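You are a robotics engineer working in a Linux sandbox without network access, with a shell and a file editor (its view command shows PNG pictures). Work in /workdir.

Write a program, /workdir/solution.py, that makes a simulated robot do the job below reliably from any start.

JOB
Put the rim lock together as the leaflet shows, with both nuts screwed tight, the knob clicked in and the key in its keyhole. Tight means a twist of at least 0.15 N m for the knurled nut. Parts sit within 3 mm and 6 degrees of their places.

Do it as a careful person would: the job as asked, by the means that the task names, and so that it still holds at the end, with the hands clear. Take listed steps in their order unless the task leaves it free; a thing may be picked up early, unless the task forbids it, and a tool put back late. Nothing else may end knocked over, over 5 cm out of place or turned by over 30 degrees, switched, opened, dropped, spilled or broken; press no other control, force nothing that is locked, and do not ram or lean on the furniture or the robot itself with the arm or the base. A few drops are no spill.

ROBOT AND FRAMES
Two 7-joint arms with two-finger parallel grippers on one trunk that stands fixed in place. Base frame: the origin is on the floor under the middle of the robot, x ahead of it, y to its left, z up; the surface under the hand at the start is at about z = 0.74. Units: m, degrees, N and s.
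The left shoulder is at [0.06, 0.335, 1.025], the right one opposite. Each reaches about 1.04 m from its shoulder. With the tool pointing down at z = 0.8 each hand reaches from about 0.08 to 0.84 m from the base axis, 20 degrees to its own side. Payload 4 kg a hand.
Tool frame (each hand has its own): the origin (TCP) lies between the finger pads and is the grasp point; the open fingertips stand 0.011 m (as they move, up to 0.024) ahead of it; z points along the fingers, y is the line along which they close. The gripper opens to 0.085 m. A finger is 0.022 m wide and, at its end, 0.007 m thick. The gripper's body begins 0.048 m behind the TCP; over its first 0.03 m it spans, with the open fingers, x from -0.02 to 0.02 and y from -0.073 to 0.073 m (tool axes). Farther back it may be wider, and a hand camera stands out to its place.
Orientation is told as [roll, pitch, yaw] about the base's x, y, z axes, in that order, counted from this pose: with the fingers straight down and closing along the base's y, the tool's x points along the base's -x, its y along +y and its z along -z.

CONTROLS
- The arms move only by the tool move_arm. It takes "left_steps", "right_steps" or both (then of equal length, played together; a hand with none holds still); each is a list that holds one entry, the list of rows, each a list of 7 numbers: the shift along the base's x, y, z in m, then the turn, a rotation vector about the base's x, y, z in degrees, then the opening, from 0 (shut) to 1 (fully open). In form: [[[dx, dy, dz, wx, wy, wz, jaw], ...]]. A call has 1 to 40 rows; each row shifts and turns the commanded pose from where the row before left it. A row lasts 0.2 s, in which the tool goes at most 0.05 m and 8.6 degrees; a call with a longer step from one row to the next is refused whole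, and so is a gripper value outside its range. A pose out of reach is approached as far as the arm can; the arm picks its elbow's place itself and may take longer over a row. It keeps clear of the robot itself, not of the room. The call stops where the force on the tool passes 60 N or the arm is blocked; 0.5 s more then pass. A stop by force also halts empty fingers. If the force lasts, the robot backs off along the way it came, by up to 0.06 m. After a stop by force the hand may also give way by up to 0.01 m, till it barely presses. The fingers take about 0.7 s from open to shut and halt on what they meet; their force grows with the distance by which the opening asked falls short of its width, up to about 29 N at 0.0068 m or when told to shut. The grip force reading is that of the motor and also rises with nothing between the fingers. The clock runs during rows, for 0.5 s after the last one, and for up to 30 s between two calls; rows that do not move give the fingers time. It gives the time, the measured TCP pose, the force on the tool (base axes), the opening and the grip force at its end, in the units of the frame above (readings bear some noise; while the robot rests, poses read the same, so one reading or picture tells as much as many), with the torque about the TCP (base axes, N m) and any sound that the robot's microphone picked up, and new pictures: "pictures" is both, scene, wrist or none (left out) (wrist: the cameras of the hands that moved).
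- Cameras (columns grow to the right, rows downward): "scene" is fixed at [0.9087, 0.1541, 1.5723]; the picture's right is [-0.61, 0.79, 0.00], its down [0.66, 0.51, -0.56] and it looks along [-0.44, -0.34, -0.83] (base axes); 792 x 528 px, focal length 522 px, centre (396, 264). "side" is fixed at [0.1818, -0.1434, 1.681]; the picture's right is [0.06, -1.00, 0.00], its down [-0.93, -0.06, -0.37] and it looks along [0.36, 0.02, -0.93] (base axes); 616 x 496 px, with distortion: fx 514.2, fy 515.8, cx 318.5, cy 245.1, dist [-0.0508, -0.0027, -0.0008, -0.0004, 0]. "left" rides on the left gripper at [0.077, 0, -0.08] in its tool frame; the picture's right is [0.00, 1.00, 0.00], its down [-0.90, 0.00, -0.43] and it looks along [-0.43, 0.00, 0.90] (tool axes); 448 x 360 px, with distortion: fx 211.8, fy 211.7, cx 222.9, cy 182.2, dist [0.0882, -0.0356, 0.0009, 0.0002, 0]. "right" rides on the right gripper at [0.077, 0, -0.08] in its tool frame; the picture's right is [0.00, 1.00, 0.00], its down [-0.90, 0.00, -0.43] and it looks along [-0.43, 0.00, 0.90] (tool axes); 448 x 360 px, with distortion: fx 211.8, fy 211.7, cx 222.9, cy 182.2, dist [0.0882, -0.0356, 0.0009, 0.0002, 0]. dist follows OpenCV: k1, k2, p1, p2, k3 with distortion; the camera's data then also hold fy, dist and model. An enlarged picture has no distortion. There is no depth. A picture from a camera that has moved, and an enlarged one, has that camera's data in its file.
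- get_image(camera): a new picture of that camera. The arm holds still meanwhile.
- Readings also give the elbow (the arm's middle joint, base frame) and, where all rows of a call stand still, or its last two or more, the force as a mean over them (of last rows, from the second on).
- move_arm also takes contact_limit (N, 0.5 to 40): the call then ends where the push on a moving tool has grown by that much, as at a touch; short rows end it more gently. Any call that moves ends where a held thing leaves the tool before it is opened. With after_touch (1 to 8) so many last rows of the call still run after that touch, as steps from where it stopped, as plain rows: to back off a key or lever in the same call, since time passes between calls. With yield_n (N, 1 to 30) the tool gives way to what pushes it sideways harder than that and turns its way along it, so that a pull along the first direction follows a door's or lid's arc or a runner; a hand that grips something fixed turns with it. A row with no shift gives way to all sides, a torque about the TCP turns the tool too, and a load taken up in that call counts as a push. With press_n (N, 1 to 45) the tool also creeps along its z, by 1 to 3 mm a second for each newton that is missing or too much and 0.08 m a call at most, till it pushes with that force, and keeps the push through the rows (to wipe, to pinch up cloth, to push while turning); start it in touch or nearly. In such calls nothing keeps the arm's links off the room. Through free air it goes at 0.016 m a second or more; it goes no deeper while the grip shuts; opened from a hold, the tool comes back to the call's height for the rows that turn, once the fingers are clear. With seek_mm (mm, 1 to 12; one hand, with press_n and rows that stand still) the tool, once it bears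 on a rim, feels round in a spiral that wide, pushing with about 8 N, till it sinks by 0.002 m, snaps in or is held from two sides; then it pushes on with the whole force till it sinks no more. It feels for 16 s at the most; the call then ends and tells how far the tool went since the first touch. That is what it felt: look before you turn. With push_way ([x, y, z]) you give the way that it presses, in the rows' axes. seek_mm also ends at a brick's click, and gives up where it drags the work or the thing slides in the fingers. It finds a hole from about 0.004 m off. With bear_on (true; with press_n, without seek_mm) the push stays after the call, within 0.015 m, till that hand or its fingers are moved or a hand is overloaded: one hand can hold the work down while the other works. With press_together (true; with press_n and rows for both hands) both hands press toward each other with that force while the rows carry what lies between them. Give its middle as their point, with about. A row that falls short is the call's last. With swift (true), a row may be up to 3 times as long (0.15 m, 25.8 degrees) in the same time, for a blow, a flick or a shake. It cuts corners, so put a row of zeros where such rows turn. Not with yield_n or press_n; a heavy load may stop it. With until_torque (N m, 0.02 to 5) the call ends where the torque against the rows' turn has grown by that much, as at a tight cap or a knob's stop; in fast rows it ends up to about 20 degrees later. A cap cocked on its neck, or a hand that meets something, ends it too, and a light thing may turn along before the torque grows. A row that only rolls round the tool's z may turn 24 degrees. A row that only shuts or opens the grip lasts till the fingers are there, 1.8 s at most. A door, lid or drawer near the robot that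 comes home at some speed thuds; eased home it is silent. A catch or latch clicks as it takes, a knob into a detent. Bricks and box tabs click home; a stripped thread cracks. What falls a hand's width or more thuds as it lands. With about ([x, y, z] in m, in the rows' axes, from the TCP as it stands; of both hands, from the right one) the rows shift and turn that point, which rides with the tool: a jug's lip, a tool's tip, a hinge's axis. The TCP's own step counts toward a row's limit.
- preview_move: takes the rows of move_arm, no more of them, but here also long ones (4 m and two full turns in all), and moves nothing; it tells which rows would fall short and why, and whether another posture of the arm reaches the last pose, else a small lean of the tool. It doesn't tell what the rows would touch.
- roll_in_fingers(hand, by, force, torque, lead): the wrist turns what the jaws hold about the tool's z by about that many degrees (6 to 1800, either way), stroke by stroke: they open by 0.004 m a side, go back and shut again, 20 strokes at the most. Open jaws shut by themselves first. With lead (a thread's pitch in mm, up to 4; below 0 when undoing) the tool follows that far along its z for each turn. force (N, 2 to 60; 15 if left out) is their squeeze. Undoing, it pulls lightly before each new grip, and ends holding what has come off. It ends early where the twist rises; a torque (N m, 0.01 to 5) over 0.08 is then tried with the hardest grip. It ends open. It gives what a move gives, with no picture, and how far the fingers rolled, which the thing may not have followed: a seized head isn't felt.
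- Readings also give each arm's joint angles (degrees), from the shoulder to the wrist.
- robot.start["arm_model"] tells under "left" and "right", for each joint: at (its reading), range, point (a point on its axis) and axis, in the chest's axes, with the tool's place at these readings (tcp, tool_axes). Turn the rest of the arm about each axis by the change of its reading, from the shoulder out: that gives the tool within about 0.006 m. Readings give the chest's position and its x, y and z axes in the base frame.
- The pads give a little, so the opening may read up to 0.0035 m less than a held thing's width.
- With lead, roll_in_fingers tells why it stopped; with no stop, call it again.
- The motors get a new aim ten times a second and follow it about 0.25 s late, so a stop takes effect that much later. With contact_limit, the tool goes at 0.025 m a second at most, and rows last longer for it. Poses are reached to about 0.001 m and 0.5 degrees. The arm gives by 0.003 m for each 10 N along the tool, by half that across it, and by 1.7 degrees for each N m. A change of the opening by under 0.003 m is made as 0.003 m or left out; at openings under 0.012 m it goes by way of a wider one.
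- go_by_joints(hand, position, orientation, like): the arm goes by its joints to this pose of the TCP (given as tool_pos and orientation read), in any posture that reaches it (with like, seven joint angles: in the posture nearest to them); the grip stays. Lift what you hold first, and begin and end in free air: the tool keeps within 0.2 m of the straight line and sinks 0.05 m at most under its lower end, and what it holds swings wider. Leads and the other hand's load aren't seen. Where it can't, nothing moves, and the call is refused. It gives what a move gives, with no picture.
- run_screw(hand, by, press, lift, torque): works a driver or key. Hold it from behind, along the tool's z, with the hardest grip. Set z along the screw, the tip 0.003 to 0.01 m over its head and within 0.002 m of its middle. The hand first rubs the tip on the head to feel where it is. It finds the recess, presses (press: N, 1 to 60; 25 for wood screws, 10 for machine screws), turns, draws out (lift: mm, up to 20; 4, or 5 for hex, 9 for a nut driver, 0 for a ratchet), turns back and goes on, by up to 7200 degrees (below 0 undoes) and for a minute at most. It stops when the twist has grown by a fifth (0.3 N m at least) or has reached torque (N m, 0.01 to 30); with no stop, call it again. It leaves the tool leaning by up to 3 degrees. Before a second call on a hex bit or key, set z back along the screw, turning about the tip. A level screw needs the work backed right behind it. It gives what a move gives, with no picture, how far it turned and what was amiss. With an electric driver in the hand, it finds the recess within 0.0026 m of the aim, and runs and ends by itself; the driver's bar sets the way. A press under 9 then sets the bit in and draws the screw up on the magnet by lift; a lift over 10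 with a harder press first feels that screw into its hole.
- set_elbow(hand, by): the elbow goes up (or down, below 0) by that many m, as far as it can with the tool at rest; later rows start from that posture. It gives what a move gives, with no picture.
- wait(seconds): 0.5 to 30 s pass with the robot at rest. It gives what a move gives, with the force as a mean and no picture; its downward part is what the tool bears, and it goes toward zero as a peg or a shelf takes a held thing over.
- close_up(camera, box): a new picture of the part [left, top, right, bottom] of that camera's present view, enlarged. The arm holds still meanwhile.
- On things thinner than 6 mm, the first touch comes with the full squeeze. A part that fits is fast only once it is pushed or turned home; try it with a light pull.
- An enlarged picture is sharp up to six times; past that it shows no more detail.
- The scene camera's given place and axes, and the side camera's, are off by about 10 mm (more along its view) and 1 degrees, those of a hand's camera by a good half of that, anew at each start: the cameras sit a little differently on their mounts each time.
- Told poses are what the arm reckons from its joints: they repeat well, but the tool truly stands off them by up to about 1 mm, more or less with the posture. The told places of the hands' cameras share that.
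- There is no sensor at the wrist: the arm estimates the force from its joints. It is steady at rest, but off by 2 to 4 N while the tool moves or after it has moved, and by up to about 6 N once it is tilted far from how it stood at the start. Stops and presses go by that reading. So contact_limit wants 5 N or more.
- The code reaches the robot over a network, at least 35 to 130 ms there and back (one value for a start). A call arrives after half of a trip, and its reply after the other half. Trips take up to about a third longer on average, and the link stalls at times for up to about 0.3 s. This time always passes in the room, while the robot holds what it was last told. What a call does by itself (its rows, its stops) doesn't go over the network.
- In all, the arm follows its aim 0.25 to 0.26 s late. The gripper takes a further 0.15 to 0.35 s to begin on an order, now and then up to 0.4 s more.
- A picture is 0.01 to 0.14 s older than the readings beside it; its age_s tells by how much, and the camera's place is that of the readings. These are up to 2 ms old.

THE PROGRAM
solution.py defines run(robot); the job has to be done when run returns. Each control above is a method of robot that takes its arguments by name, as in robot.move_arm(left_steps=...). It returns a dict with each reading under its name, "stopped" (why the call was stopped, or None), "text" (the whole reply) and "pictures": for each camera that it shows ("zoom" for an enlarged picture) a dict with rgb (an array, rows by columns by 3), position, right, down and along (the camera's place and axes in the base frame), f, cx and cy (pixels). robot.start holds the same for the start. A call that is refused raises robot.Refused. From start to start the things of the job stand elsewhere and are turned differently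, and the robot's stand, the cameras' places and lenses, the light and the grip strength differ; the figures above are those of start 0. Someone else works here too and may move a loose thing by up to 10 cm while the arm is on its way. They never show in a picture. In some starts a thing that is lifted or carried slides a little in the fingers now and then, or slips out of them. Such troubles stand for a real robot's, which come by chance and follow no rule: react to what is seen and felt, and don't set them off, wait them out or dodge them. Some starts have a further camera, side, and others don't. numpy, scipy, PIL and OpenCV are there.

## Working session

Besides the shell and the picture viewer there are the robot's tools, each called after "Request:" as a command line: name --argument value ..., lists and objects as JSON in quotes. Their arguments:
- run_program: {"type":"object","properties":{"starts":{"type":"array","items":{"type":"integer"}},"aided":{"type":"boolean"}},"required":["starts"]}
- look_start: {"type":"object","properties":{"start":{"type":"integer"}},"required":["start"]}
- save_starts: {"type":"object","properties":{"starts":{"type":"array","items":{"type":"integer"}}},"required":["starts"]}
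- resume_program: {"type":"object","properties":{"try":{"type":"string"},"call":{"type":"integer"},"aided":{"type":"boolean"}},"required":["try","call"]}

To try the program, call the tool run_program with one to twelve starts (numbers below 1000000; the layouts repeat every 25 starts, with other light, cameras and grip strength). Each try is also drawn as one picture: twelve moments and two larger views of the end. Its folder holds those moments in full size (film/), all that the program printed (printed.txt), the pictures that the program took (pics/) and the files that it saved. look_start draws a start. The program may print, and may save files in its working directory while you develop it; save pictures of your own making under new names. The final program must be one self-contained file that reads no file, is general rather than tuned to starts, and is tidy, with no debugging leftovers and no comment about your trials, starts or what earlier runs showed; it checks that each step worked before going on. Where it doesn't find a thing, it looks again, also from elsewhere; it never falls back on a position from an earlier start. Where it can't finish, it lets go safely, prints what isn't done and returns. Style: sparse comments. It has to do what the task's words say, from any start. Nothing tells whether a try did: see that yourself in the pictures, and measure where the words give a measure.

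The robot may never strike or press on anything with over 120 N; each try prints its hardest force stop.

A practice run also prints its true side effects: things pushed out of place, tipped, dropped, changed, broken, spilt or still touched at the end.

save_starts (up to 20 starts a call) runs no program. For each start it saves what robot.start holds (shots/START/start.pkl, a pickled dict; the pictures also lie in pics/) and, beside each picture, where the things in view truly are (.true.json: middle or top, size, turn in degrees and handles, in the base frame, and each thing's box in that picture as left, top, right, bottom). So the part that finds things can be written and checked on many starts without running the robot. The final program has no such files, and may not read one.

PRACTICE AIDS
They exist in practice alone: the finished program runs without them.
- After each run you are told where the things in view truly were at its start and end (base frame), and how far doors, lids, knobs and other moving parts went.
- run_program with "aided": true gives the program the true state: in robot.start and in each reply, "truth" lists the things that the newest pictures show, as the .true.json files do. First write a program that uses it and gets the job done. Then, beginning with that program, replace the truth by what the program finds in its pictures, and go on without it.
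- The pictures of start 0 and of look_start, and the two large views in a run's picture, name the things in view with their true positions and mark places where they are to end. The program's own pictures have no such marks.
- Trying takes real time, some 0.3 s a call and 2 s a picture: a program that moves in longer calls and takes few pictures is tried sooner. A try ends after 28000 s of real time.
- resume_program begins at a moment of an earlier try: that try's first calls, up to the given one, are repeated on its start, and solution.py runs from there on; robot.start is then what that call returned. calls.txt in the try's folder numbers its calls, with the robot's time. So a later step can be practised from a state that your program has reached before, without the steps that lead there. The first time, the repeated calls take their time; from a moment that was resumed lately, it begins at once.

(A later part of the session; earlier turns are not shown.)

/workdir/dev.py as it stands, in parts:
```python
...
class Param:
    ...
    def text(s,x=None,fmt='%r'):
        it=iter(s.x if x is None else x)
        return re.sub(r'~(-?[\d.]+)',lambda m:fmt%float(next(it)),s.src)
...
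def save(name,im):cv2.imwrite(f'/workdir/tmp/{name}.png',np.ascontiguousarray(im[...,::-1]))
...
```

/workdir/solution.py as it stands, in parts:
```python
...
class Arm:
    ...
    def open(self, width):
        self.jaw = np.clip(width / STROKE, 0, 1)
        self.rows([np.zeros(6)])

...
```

```bash
cd /workdir && sed -n 1680,2168p solution.py
```

```text
    def plan_clear(self, part):
        """A move to a free place by any hold; if it can be, so that the part is easily righted from there."""
        move = functools.partial(plan_move, self.arms, self.terrain, part)
        lows = [rest for rest in part.rests if np.ptp(part.shape.corners @ rest) < 0.07]
        for spot in self.free_spots(part):
            righted = self.stops(part, spot, part.rests[0])
            for rest in sorted(lows, key=lambda rest: -rest @ part.T[2, :3])[:2]:
                stops = self.stops(part, spot, rest)
                stops = stops[[apart(part.shape, T, part.T) > 1.5 * part.shape.radius for T in stops]]
                plan = move(part.T, pose(UP * 7 * MM) @ stops, False, True)
                if plan:
                    stops = stops[[cost_of(move(T, righted, False)) < 10 for T in stops]]
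                    return move(part.T, pose(UP * 7 * MM) @ stops, False, True) or plan
        return None

    def drag(self, part, plan):
        """Draws the part away from what hems it in."""
        arm = plan.arm
        part.drags.append((part.centre, plan.stroke))
        self.map()
        self.travel(arm, pose(UP * HOVER) @ plan.start)
        arm.open(0)
        arm.shift(UP * (0.012 - HOVER))
        if arm.feel(-UP * 0.02, 2):
            arm.press(5, by=plan.stroke + unit(plan.stroke) * 2 * MM)
            part.T = pose(plan.stroke) @ part.T
        arm.shift(UP * HOVER, 8)
        part.balks, part.tried = 0, []

    def grasp(self, part, plan):
        self.map()
        self.travel(plan.arm, part.T @ plan.approach @ pose(-UP * HOVER))
        self.shut_on(part, plan, self.near(part, part.T), (1.3, 1.3, 0.3, 0.5, 0.5, 1.5))

    def shut_on(self, part, plan, others, spread):
        """Has a last look at the part, and shuts the fingers on it."""
        arm = plan.arm
        arm.open(plan.opening)
        view = arm.photo(around(part.points, 6 * MM), 3)
        T, score = fit(part.shape, part.T, [view], spread, others)
        off = np.linalg.norm(apply(T, part.shape.centre) - part.centre)
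        part.T = T
        part.tried.append(plan.grip)
        if score < 0.36 or off > 2.7 * spread[0] * MM:
            raise Trouble(f'the {part.name} is not where it was')
        part.balks += 1
        tool = T @ plan.approach
        along = tool[:3, 2]
        arm.move(pose(-along * 0.03) @ tool)
        if arm.feel(along * 0.0303):
            short = along @ (tool - arm.T)[:3, 3]
            if short > 2 * MM:
                arm.shift(-along * (HOVER - short))
                raise Trouble(f'the fingers met something on the way to the {part.name}')
            arm.shift(-along * 0.8 * MM)
        arm.open(0)
        arm.held = inv(arm.T) @ tool @ inv(plan.grip)
        arm.held[1, 3] = inv(plan.grip)[1, 3]
        part.T = arm.T @ arm.held
        self.map(part)
        if not 0.5 * plan.width - 1.8 < arm.width < max(plan.width + 3, plan.opening - 7):
            self.let_go(arm, plan.opening)
            raise Trouble(f'the {part.name} was not gripped')

    def lift(self, part, plan):
        for height, step in (0.012, 4), (0.02, 5):
            stopped = plan.arm.shift(UP * height, step, contact_limit=14)
            self.check_hold(part, plan)
            if stopped:
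                plan.arm.feel(UP * (part.T @ plan.grip - plan.arm.T)[2, 3])
                self.let_go(plan.arm, plan.opening)
                raise Trouble(f'the {part.name} does not come free')
        part.balks, part.drags = 0, []

    def let_go(self, arm, opening):
        arm.held = None
        arm.open(opening)
        arm.shift(-arm.aim[:3, 2] * 0.015, 5)
        arm.move(arm.raised(arm.aim, HOVER - 0.015))

    def release(self, part, plan):
        """Opens no wider than there is room for."""
        part.T = plan.arm.T @ plan.arm.held
        roomy = (w for w in plan.width + np.array([9, 5]) if self.terrain.crowding(plan.arm.T, w) < 2)
        self.let_go(plan.arm, next(roomy, plan.width + 3))

    def check_hold(self, part, plan):
        if plan.arm.width < 0.5 * plan.width - 1.8:
            T, plan.arm.held = plan.arm.T @ plan.arm.held, None
            part.T = pose(-UP * max(self.terrain.fall(apply(T, part.shape.points[:800])), 0)) @ T
            raise Trouble(f'the {part.name} slipped out of the fingers')

    def fit_case(self, view, case, *extra):
        """Where the case is by this one view; the arm's reckoning is not quite the same in any two postures."""
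        model = self.closed_shape if self.cover.placed else self.case_shape
        others = [(p.shape, case @ inv(self.case) @ p.T) for p in self.parts if p.placed and p is not self.cover]
        seen, score = fit(model, case, [view], (1, 1, 0.5, 0.12, 0.12, 0.3), [*others, *extra], most=500)
        return seen if score > 0.35 else case

    def side_view(self, part, arm, case, view):
        """The other hand's view of the held part, brought into line with the case's pose; None if there is no room."""
        other, T = self.arms[arm is self.arms[0]], arm.T @ arm.held
        hand = [(hand_shape(round(arm.width)), arm.T)]
        options = self.outlooks(other, part.shape, T, hand + self.near(part, T), 0.25, (50, 64), [view],
                                arm.T[:3, 1])
        for _, _, P in sorted(options, key=lambda o: o[0]):
            if (P[1, 2] * other.sign > 0.2 and self.terrain.airy(P, np.concatenate(hand_points(40)), 20 * MM)
                    and daylight(arm.T, arm.width, P, other.width) > 35):
                self.swing(other, P)
                corners = [*apply(T, part.shape.corners), *apply(case, self.case_shape.corners)]
                side = other.photo(around(corners, 0), 3.5)
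                self.park(other)
                side.tool, side.hiding = arm.T, side.hiding + hand
                side.T = case @ inv(self.fit_case(side, case, (part.shape, T))) @ side.T
                return side
        return None

    def spindle_turn(self, T, views):
        """How far the upright knob is turned from T; only its spindle shows that."""
        spread = 0.3, 0.3, 0.3, 0.3, 0.3, 6
        seen, _ = fit(spindle_shape(), T, views, spread, [(self.knob.shape, T)], rounds=4, most=400)
        return heading(inv(T) @ seen)

    def measure(self, part, plan, case=None, doubt=False):
        """Finds how the part sits in the hand and, if one is given, corrects the case's pose by the same picture."""
        arm, model = plan.arm, part.shape
        wanted = around(apply(arm.T @ arm.held, model.points[:800]), 8 * MM)
        if case is not None:
            wanted = np.r_[wanted, np.clip(around(apply(plan.target, model.centre), 0.045),
                                           *around(apply(case, self.case_shape.corners), 0)[[0, -1]])]
        view = arm.photo(wanted, 2.6)
        self.check_hold(part, plan)
        down = unit(-arm.T[2, :3] * [1, 0, 1])
        pads = pose(UP * (tip(arm.width) - 4) * MM, np.c_[np.cross(Y, down), Y, down])
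        fits = [fit(model, arm.held, [view], spread, pads=pads, rounds=4, most=400) for spread in SLIDES]
        found, score = least_slid(fits)
        doubt |= score < 0.42 or any(apart(model, T, arm.held) > 2.5 * MM and s > fits[0][1] - 0.02 for T, s in fits)
        if case is not None:
            case = self.fit_case(view, case, (model, arm.T @ found))
            side = (doubt or part is self.knob) and self.side_view(part, arm, case, view)
            if side:
                others = self.near(part, arm.T @ found)
                fits = [fit(model, T, [view, side], spread, others, pads, rounds=4, most=400)
                        for T, spread in zip([arm.held, fits[1][0], fits[2][0]], SLIDES)]
                found, score = least_slid(fits)
            if part is self.knob:
                found = found @ at(yaw=self.spindle_turn(arm.T @ found, [view, side] if side else [view]))
        if score > 0.33:
            arm.held = found
        elif case is not None:
            raise Trouble(f'the {part.name} is not seen in the hand')
        return case

    def carry(self, part, plan, target):
        """Brings the part to just above target, clear of everything; returns that height."""
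        load = apply(plan.arm.held, part.shape.points[:600])
        points = np.concatenate([*hand_points(round(plan.width)), load])
        tool = target @ inv(plan.arm.held)
        height = next((h for h in np.arange(0.015, 0.2, 0.002)
                       if self.terrain.airy(pose(UP * h) @ tool, points, 7 * MM)), 0.2)
        for _ in range(3):
            stopped = self.travel(plan.arm, pose(UP * height) @ tool, load)
            self.check_hold(part, plan)
            if not stopped:
                return height
        raise Trouble(f'the {part.name} could not be carried')

    def hand_over(self, part, first, second):
        giver, taker = first.arm, second.arm
        self.carry(part, first, first.target)
        self.measure(part, first)
        part.T = giver.T @ giver.held
        self.swing(taker, part.T @ second.grip @ pose(-UP * APART))
        taker.move(part.T @ second.grip @ pose(-UP * HOVER))
        try:
            self.shut_on(part, second, [(hand_shape(round(giver.width)), giver.T)], (2, 2, 2, 3, 3, 3))
        except Trouble:
            taker.shift(taker.aim[:3, 2] * (HOVER - APART))
            raise
        giver.held, part.balks = None, 0
        giver.open(first.width + 8)
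        giver.shift(-giver.aim[:3, 2] * 0.02, 4)
        giver.shift(giver.aim[:3, 2] * (0.02 - APART))

    def set_down(self, part, plan, target):
        arm = plan.arm
        height = self.carry(part, plan, target)
        self.measure(part, plan)
        tool = target @ inv(arm.held)
        if np.isinf(arm.strain(tool)):
            tool = pose(-UP * height) @ arm.aim
        for x, y in (0, 0), (0.9, 0), (-0.9, 0), (0, 0.9), (0, -0.9):
            arm.move(pose(UP * height) @ tool @ at(x, y), 5)
            arm.feel(-UP * (height + 9 * MM), 2)
            self.check_hold(part, plan)
            if arm.T[2, 3] < tool[2, 3] + 8 * MM:
                break
        self.release(part, plan)

    def line_up(self, part, plan, case, seat, above, doubt):
        """Has a look, and puts the held part so far above seat; returns the case's pose and the tool's at the seat."""
        arm = plan.arm
        case = self.measure(part, plan, case, doubt)
        tool = case @ seat @ inv(arm.held)
        over = pose(UP * above) @ tool
        if np.isinf(arm.strain(over)) or angle(plan.grip @ arm.held) > (4 if part in self.nuts else 14):
            raise Trouble(f'the {part.name} has turned in the fingers')
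        arm.move(over, 3)
        if part not in self.nuts:
            arm.trim(over, apply(arm.held, X * part.snug))
        return case, tool

    def insert(self, part, plan):
        """Lowers the part into its place and keeps hold of it."""
        arm, case, middle = plan.arm, self.case, pose(part.goal[:3, 3])
        seat = pose(X * part.lead_in) @ inv(case) @ plan.target
        height = self.carry(part, plan, case @ seat)
        tweaks = (0, 0, 0), (0, 0, 0), (0.6, 0.7, 8), (-0.6, -0.7, -8), (0.6, -0.7, 16), (-0.6, 0.7, -16)
        for attempt, (x, y, yaw) in enumerate(tweaks):
            tweaked = middle @ at(x, y, 0, yaw * (part is self.knob)) @ inv(middle) @ seat
            case, tool = self.line_up(part, plan, case, tweaked, height, attempt == 1 or part is self.key)
            if not arm.feel(UP * (part.entry - height), 2):
                case, tool = self.line_up(part, plan, case, tweaked, part.entry, False)
                if self.lower(part, plan, tool) < part.proud:
                    if part.lead_in:
                        arm.shift(UP * 1.2 * MM - case[:3, 0] * part.lead_in, 1)
                    return
            arm.shift(UP * (tool[2, 3] + height - arm.aim[2, 3]), 3)
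        raise Trouble(f'the {part.name} does not go in')

    def lower(self, part, plan, tool):
        """Goes down till the part bears on something, and feels for a peg's hole; returns how far it falls short."""
        arm, past = plan.arm, (not part.drop) * 2 * MM
        for may_seek in part.peg, False:
            touched = arm.feel(UP * (tool[2, 3] - past - arm.aim[2, 3]), 2)
            self.check_hold(part, plan)
            short = arm.T[2, 3] - tool[2, 3]
            if not (may_seek and touched and short > (1.2 * MM if part is self.follower else part.proud - 0.6 * MM)):
                break
            arm.press(8, seek_mm=2.5)
        return short


# The job.

class Job(Hands):
    def misfit(self, part):
        """How far the part is from its goal: across and in height (mm), and in turn (degrees)."""
        T = inv(self.case) @ part.T
        shift = (apply(T, part.shape.centre) - apply(part.goal, part.shape.centre)) / MM
        if part is self.spring:
            shift[0] /= 2
        skew = angle(inv(part.goal) @ T)
        if part.rolls:
            cosine = T[:3, 2] @ part.goal[:3, 2]
            skew = np.degrees(np.arccos(min(1, abs(cosine) if part is self.spring else cosine)))
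        return np.hypot(*shift[:2]), shift[2], skew

    def seated(self, part, views):
        """Whether these views show the part in its place."""
        guess = min((self.case @ part.goal @ twin for twin in part.twins), key=lambda T: angle(inv(T) @ part.T))
        part.placed, others = False, self.near(part, guess)
        for view in views:
            view.T = self.case @ inv(self.fit_case(view, self.case, (part.shape, guess))) @ view.T
        guesses = [guess, part.T] + [guess @ A for A in part.strays]
        spread = 1.2, 1.2, 0.6 * len(views), 1.5, 1.5, 2
        part.T, score = likeliest(fit(part.shape, T, views, spread, others, play=0.15) for T in guesses)
        across, height, skew = self.misfit(part)
        good = score > (0.36 if part is self.spring else 0.42) and across < 2 and abs(height) < 1.8 and skew < 5
        if good:
            part.T = guess
        return good

    def review(self, part):
        self.map()
        return self.seated(part, self.close_looks(part, 0.03))

    def confirm(self, part, arm):
        """Looks from where the hand is and, if that leaves a doubt, from two other sides."""
        if part is not self.key and self.seated(part, [arm.photo(around(part.points, 0.025), 2.6)]):
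            return True
        return self.review(part)

    def tighten(self, part, plan):
        """Screws the nut down; true if its twist rose with the nut on the cover."""
        arm = plan.arm
        for _ in range(5):
            stopped = arm.screw()
            height = (arm.T @ arm.held - self.case @ part.goal)[2, 3]
            if stopped or height < -4 * MM:
                break
        self.release(part, plan)
        return 'torque asked' in stopped

    def click(self, part):
        """Presses the knob home with shut fingers; true once it has been heard to snap in."""
        self.map()
        top = apply(part.T, UP * part.shape.hi[2])
        poses = np.array([pose(top, turn(UP, yaw) @ turn(Y, tilt) @ DOWNWARD) @ pose(-UP * (tip(0) + 25) * MM)
                          for yaw in range(0, 360, 30) for tilt in (0, -8, 8)])
        costs = [arm.strain(poses) + 8 * awkwardness(poses) + arm.parked for arm in self.arms]
        arm = self.go_to_see([(cost, arm, T) for arm, row in zip(self.arms, costs) for cost, T in zip(row, poses)
                              if np.isfinite(cost)], gap=0)
        arm.open(0)
        if arm.feel(arm.aim[:3, 2] * 0.032, 2):
            for force in 28, 38:
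                arm.press(force)
                if self.snapped():
                    break
        arm.move(arm.raised(arm.aim, HOVER), 5)
        return arm

    def stand_up(self, part):
        """Rights the key where it has keeled over in its keyhole."""
        self.map(part)
        plan = self.plan_home(part, part.T)
        if plan is None:
            raise Trouble(f'there is no way to grip the {part.name}')
        self.grasp(part, plan)
        raised = part.T @ at(z=3)
        step = untwist(inv(raised) @ self.case @ at(z=5) @ part.goal)
        try:
            for share in np.linspace(0, 1, 6):
                plan.arm.move(raised @ twist(step * share) @ inv(plan.arm.held), 4, contact_limit=20)
            _, tool = self.line_up(part, plan, self.case, part.goal, 5 * MM, True)
            self.lower(part, plan, tool)
        finally:
            if plan.arm.held is not None:
                self.release(part, plan)
        return plan.arm

    def snapped(self):
        return any(sound in arm.heard for arm in self.arms for sound in ('snap', 'click'))

    def in_case(self, part):
        u, v, _ = apply(inv(self.case), part.centre) / MM
        return abs(u) < 73 and abs(v) < 50

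    def in_the_way(self, other, part):
        """Whether a loose part lies in the case, or under any of this one's place."""
        places = [self.case @ pose(X * x) @ part.goal for x in (0, part.lead_in)]
        room = np.concatenate([apply(T, part.shape.points) for T in places])
        return self.in_case(other) or Terrain([(other.shape, other.T)], 0).gap(room, 5) < 2 * MM

    def transfer(self, part, plans, final=False):
        """Takes the part to the last plan's target; if that fails with the part in hand, it is put down safely."""
        plan = plans[0]
        self.grasp(part, plan)
        refuge = part.T
        try:
            self.lift(part, plan)
            if len(plans) > 1:
                self.hand_over(part, *plans)
                plan = plans[1]
                refuge = part.holder if part is self.key else plan.target
            if final:
                self.insert(part, plan)
            else:
                self.set_down(part, plan, plan.target)
        except Trouble:
            if plan.arm.held is not None:
                self.set_down(part, plan, refuge)
            raise

    def hindrance(self, part):
        """A neighbour of the part that can be lifted away, if possible one whose going frees it; or None."""
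        def gap(other):
            return np.linalg.norm(other.points[:150, None] - part.points[:150], axis=2).min()

        unpick = self.in_case(part) and not self.cover.placed
        others = self.loose(part) + [p for p in self.parts if p.placed and unpick]
        movable = []
        for other in sorted((p for p in others if gap(p) < 0.035), key=lambda p: gap(p) + 0.035 * p.placed):
            self.map(other)
            if self.terrain.fall(other.points) > -3.5 * MM and can_grip(self.arms, self.terrain, other):
                self.map(part, other)
                if can_grip(self.arms, self.terrain, part):
                    return other
                movable.append(other)
        return movable[0] if movable else None

    def clear_away(self, part, may_make_room=True):
        """Takes the part to a free place; if it is hemmed in, slides it, or takes away a neighbour."""
        self.map(part)
        plan = part.balks < 2 and can_grip(self.arms, self.terrain, part) and self.plan_clear(part)
        if plan:
            return self.transfer(part, [plan])
        drag = plan_drag(self.arms, self.terrain, part)
        if may_make_room and not (drag and drag.frees and len(part.drags) < 3):
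            other = self.hindrance(part)
            if other:
                other.placed, part.balks, part.drags = False, 0, part.drags[-1:]
                self.locate(other)
                return self.clear_away(other, may_make_room=False)
        if not drag:
            raise Trouble(f'there is no way to grip the {part.name}')
        return self.drag(part, drag)

    def plan_or_prepare(self, part):
        """The plans that take the part to its goal; or None, after a move that should make that possible."""
        for other in self.loose(part)[::-1]:
            if self.in_the_way(other, part):
                self.locate(other)
                return self.clear_away(other)
        self.map(part)
        if part.balks < 2:
            plan = self.plan_home(part, part.T)
            aside = self.plan_aside(part) if cost_of(plan) > 7 else (None,)
            if cost_of(*aside) + 2 < cost_of(plan):
                return aside if part is self.key else self.transfer(part, aside)
            if plan:
                return (plan,)
        return self.clear_away(part)

    def install(self, part):
        """One try at one step of the leaflet; true if the step is done."""
        self.locate(part)
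        across, height, skew = self.misfit(part)
        started = across < 3 and skew < 7 and height < (9 if part in self.nuts else 4.5)
        if started and part not in self.nuts and part is not self.knob and self.review(part):
            return True
        if part is self.knob and started:
            arm = self.click(part)
            return self.confirm(part, arm) and (self.snapped() or part.attempts > 3)
        if self.in_keyhole(part, part.T):
            return self.confirm(part, self.stand_up(part))
        plans = self.plan_or_prepare(part)
        if plans is None:
            return False
        plan = plans[-1]
        if part is self.knob:
            for arm in self.arms:
                arm.heard = ''
        if started and part in self.nuts:
            self.grasp(part, plan)
        else:
            self.transfer(part, plans, final=True)
        if part in self.nuts:
            tight = self.tighten(part, plan)
            return self.confirm(part, plan.arm) and tight
        self.release(part, plan)
        if part is self.knob:
            arm = self.click(part)
            return self.confirm(part, arm) and self.snapped()
        return self.confirm(part, plan.arm)

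    def assemble(self):
        while part := next((p for p in self.parts if not p.placed), None):
            part.attempts += 1
            if part.attempts > 20:
                raise Trouble(f'the {part.name} could not be put in its place')
            try:
                part.placed = self.install(part)
                if part.placed:
                    for earlier in self.looked_over_after(part):
                        earlier.placed = self.review(earlier)
            except (Trouble, ValueError) as trouble:
                print(f'Trying again: {trouble}.')
                self.empty_hands()

    def looked_over_after(self, part):
        """The parts that lie loose in the case and may have been shifted by then."""
        return {'latch bolt': [self.spring], 'blued lever': self.parts[:3]}.get(part.name, [])

    def empty_hands(self):
        for arm in self.arms:
            if arm.held is not None:
                arm.feel(-UP * 0.15, 2)
                self.let_go(arm, arm.width + 10)

    def stand_clear(self):
        self.empty_hands()
        if self.fixtures:
            self.map()
        for arm in self.arms:
            self.park(arm)


def run(robot):
    job = Job(robot)
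    try:
        job.get_bearings()
        job.assemble()
    except (Trouble, ValueError, robot.Refused) as trouble:
        print(f'Giving up: {trouble}.')
    job.stand_clear()
    undone = [part.name for part in job.parts if not part.placed]
    print('Not in place: ' + ', '.join(undone) + '.' if undone else 'The lock is assembled.')
```

```bash
cd /workdir && export OMP_NUM_THREADS=1 && cat > tmp/ends.py <<'E'
import glob, os
from PIL import Image, ImageDraw
ds = sorted(glob.glob('runs/037_start*')) + sorted(glob.glob('runs/038_start*'))
W, H = 400, 330
out = Image.new('RGB', (W*4, H*3))
for i, d in enumerate(ds):
    fs = sorted(glob.glob(d + '/pics/*_zoom.png'), key=os.path.getmtime)
    fs = sorted(fs, key=lambda f: int(os.path.basename(f).split('_')[0]))
    im = Image.open(fs[-1]).convert('RGB'); im.thumbnail((W, H))
    ImageDraw.Draw(im).text((4, 4), d[5:] + ' ' + os.path.basename(fs[-1]), fill=(255, 255, 0))
    out.paste(im, (i % 4 * W, i // 4 * H))
out.save('tmp/ends.png')
E
./py tmp/ends.py; grep -n "def screw" -A10 solution.py; cat runs/037_start*/printed.txt runs/038_start*/printed.txt | sort | uniq -c | sort -rn; cat runs/037_start*/printed.txt runs/038_start*/printed.txt | grep -c slipped; grep -l slipped runs/037_start*/printed.txt runs/038_start*/printed.txt | wc -l
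```

```text
842:    def screw(self):
843-        """Screws on what the fingers hold, by five turns at most; returns why it stopped."""
844-        stopped = self.read(self.robot.roll_in_fingers(hand=self.side, by=1800, force=20, torque=TIGHT, lead=THREAD))
845-        self.aim = self.T
846-        return stopped or ''
847-
848-    def swing_to(self, T):
849-        with warnings.catch_warnings():
850-            warnings.filterwarnings('ignore', 'Gimbal lock')
851-            orientation = Rotation.from_matrix(T[:3, :3] @ DOWNWARD).as_euler('xyz', degrees=True)
852-        try:
     12 The lock is assembled.
      4 Trying again: the blued lever slipped out of the fingers.
      3 Trying again: the knurled nut slipped out of the fingers.
      3 Trying again: the dead bolt slipped out of the fingers.
      2 Trying again: the latch spring is not where it was.
      2 Trying again: the follower slipped out of the fingers.
      2 Trying again: the brass lever slipped out of the fingers.
      1 Trying again: the lock cover slipped out of the fingers.
      1 Trying again: the lock cover does not go in.
      1 Trying again: the latch spring was not gripped.
      1 Trying again: the latch spring slipped out of the fingers.
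      1 Trying again: the latch bolt slipped out of the fingers.
      1 Trying again: the fingers met something on the way to the latch spring.
      1 Trying again: the door knob slipped out of the fingers.
      1 Trying again: the dead bolt is not where it was.
18
7
```

View /workdir/tmp/ends.png

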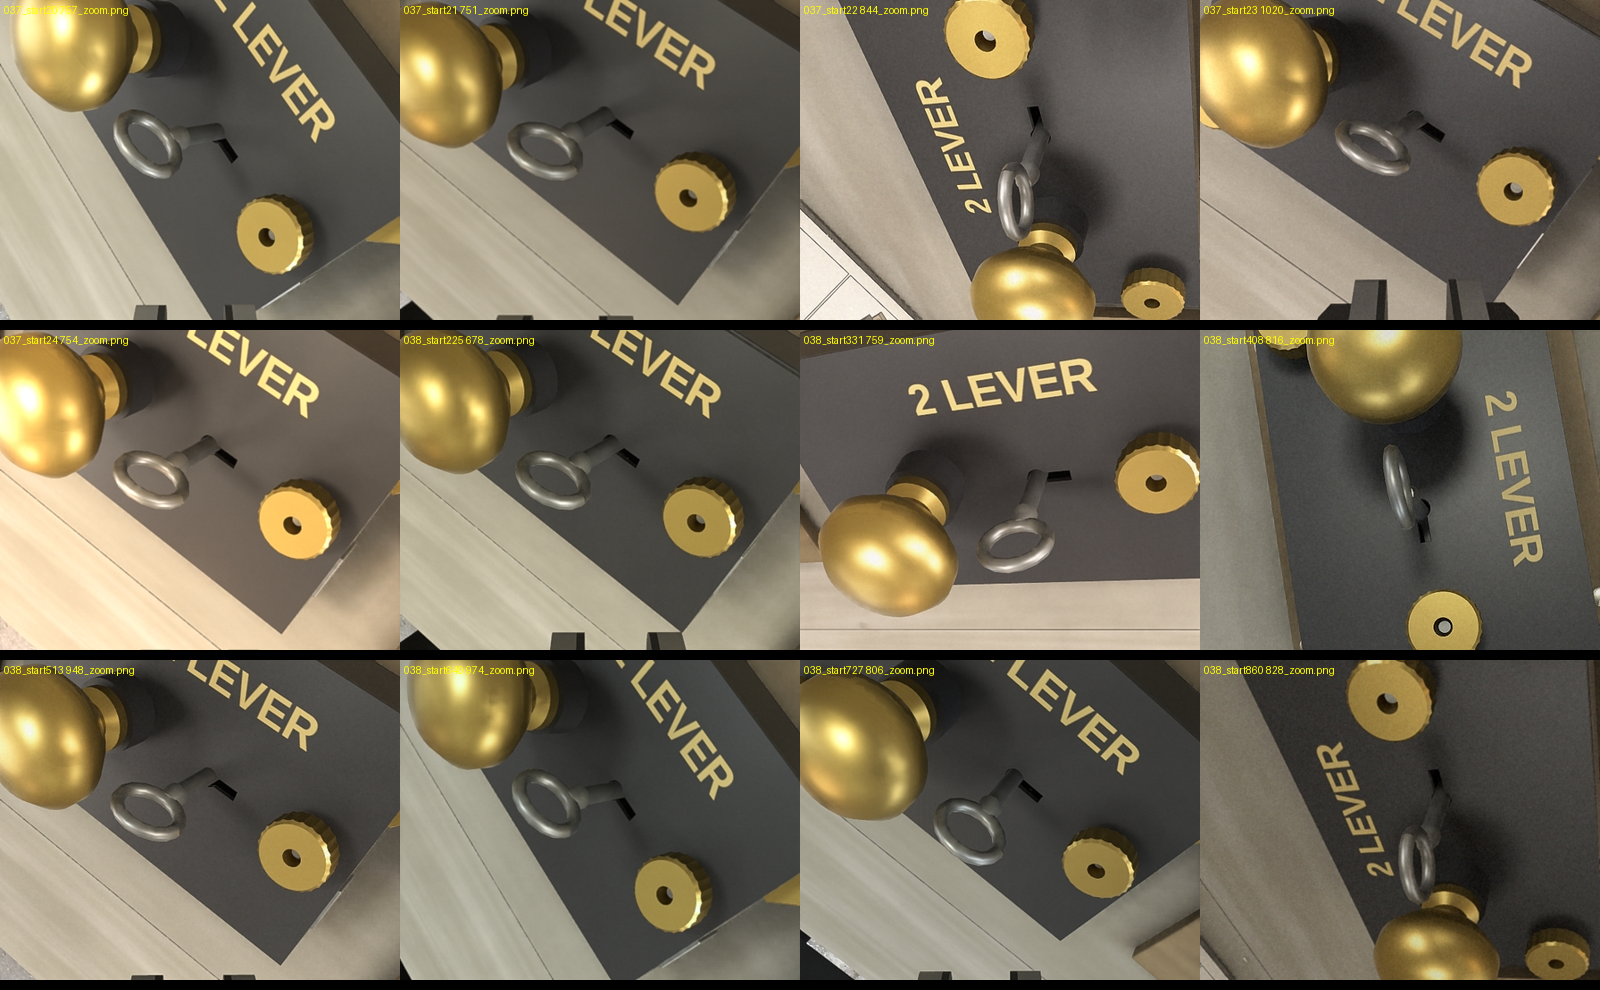

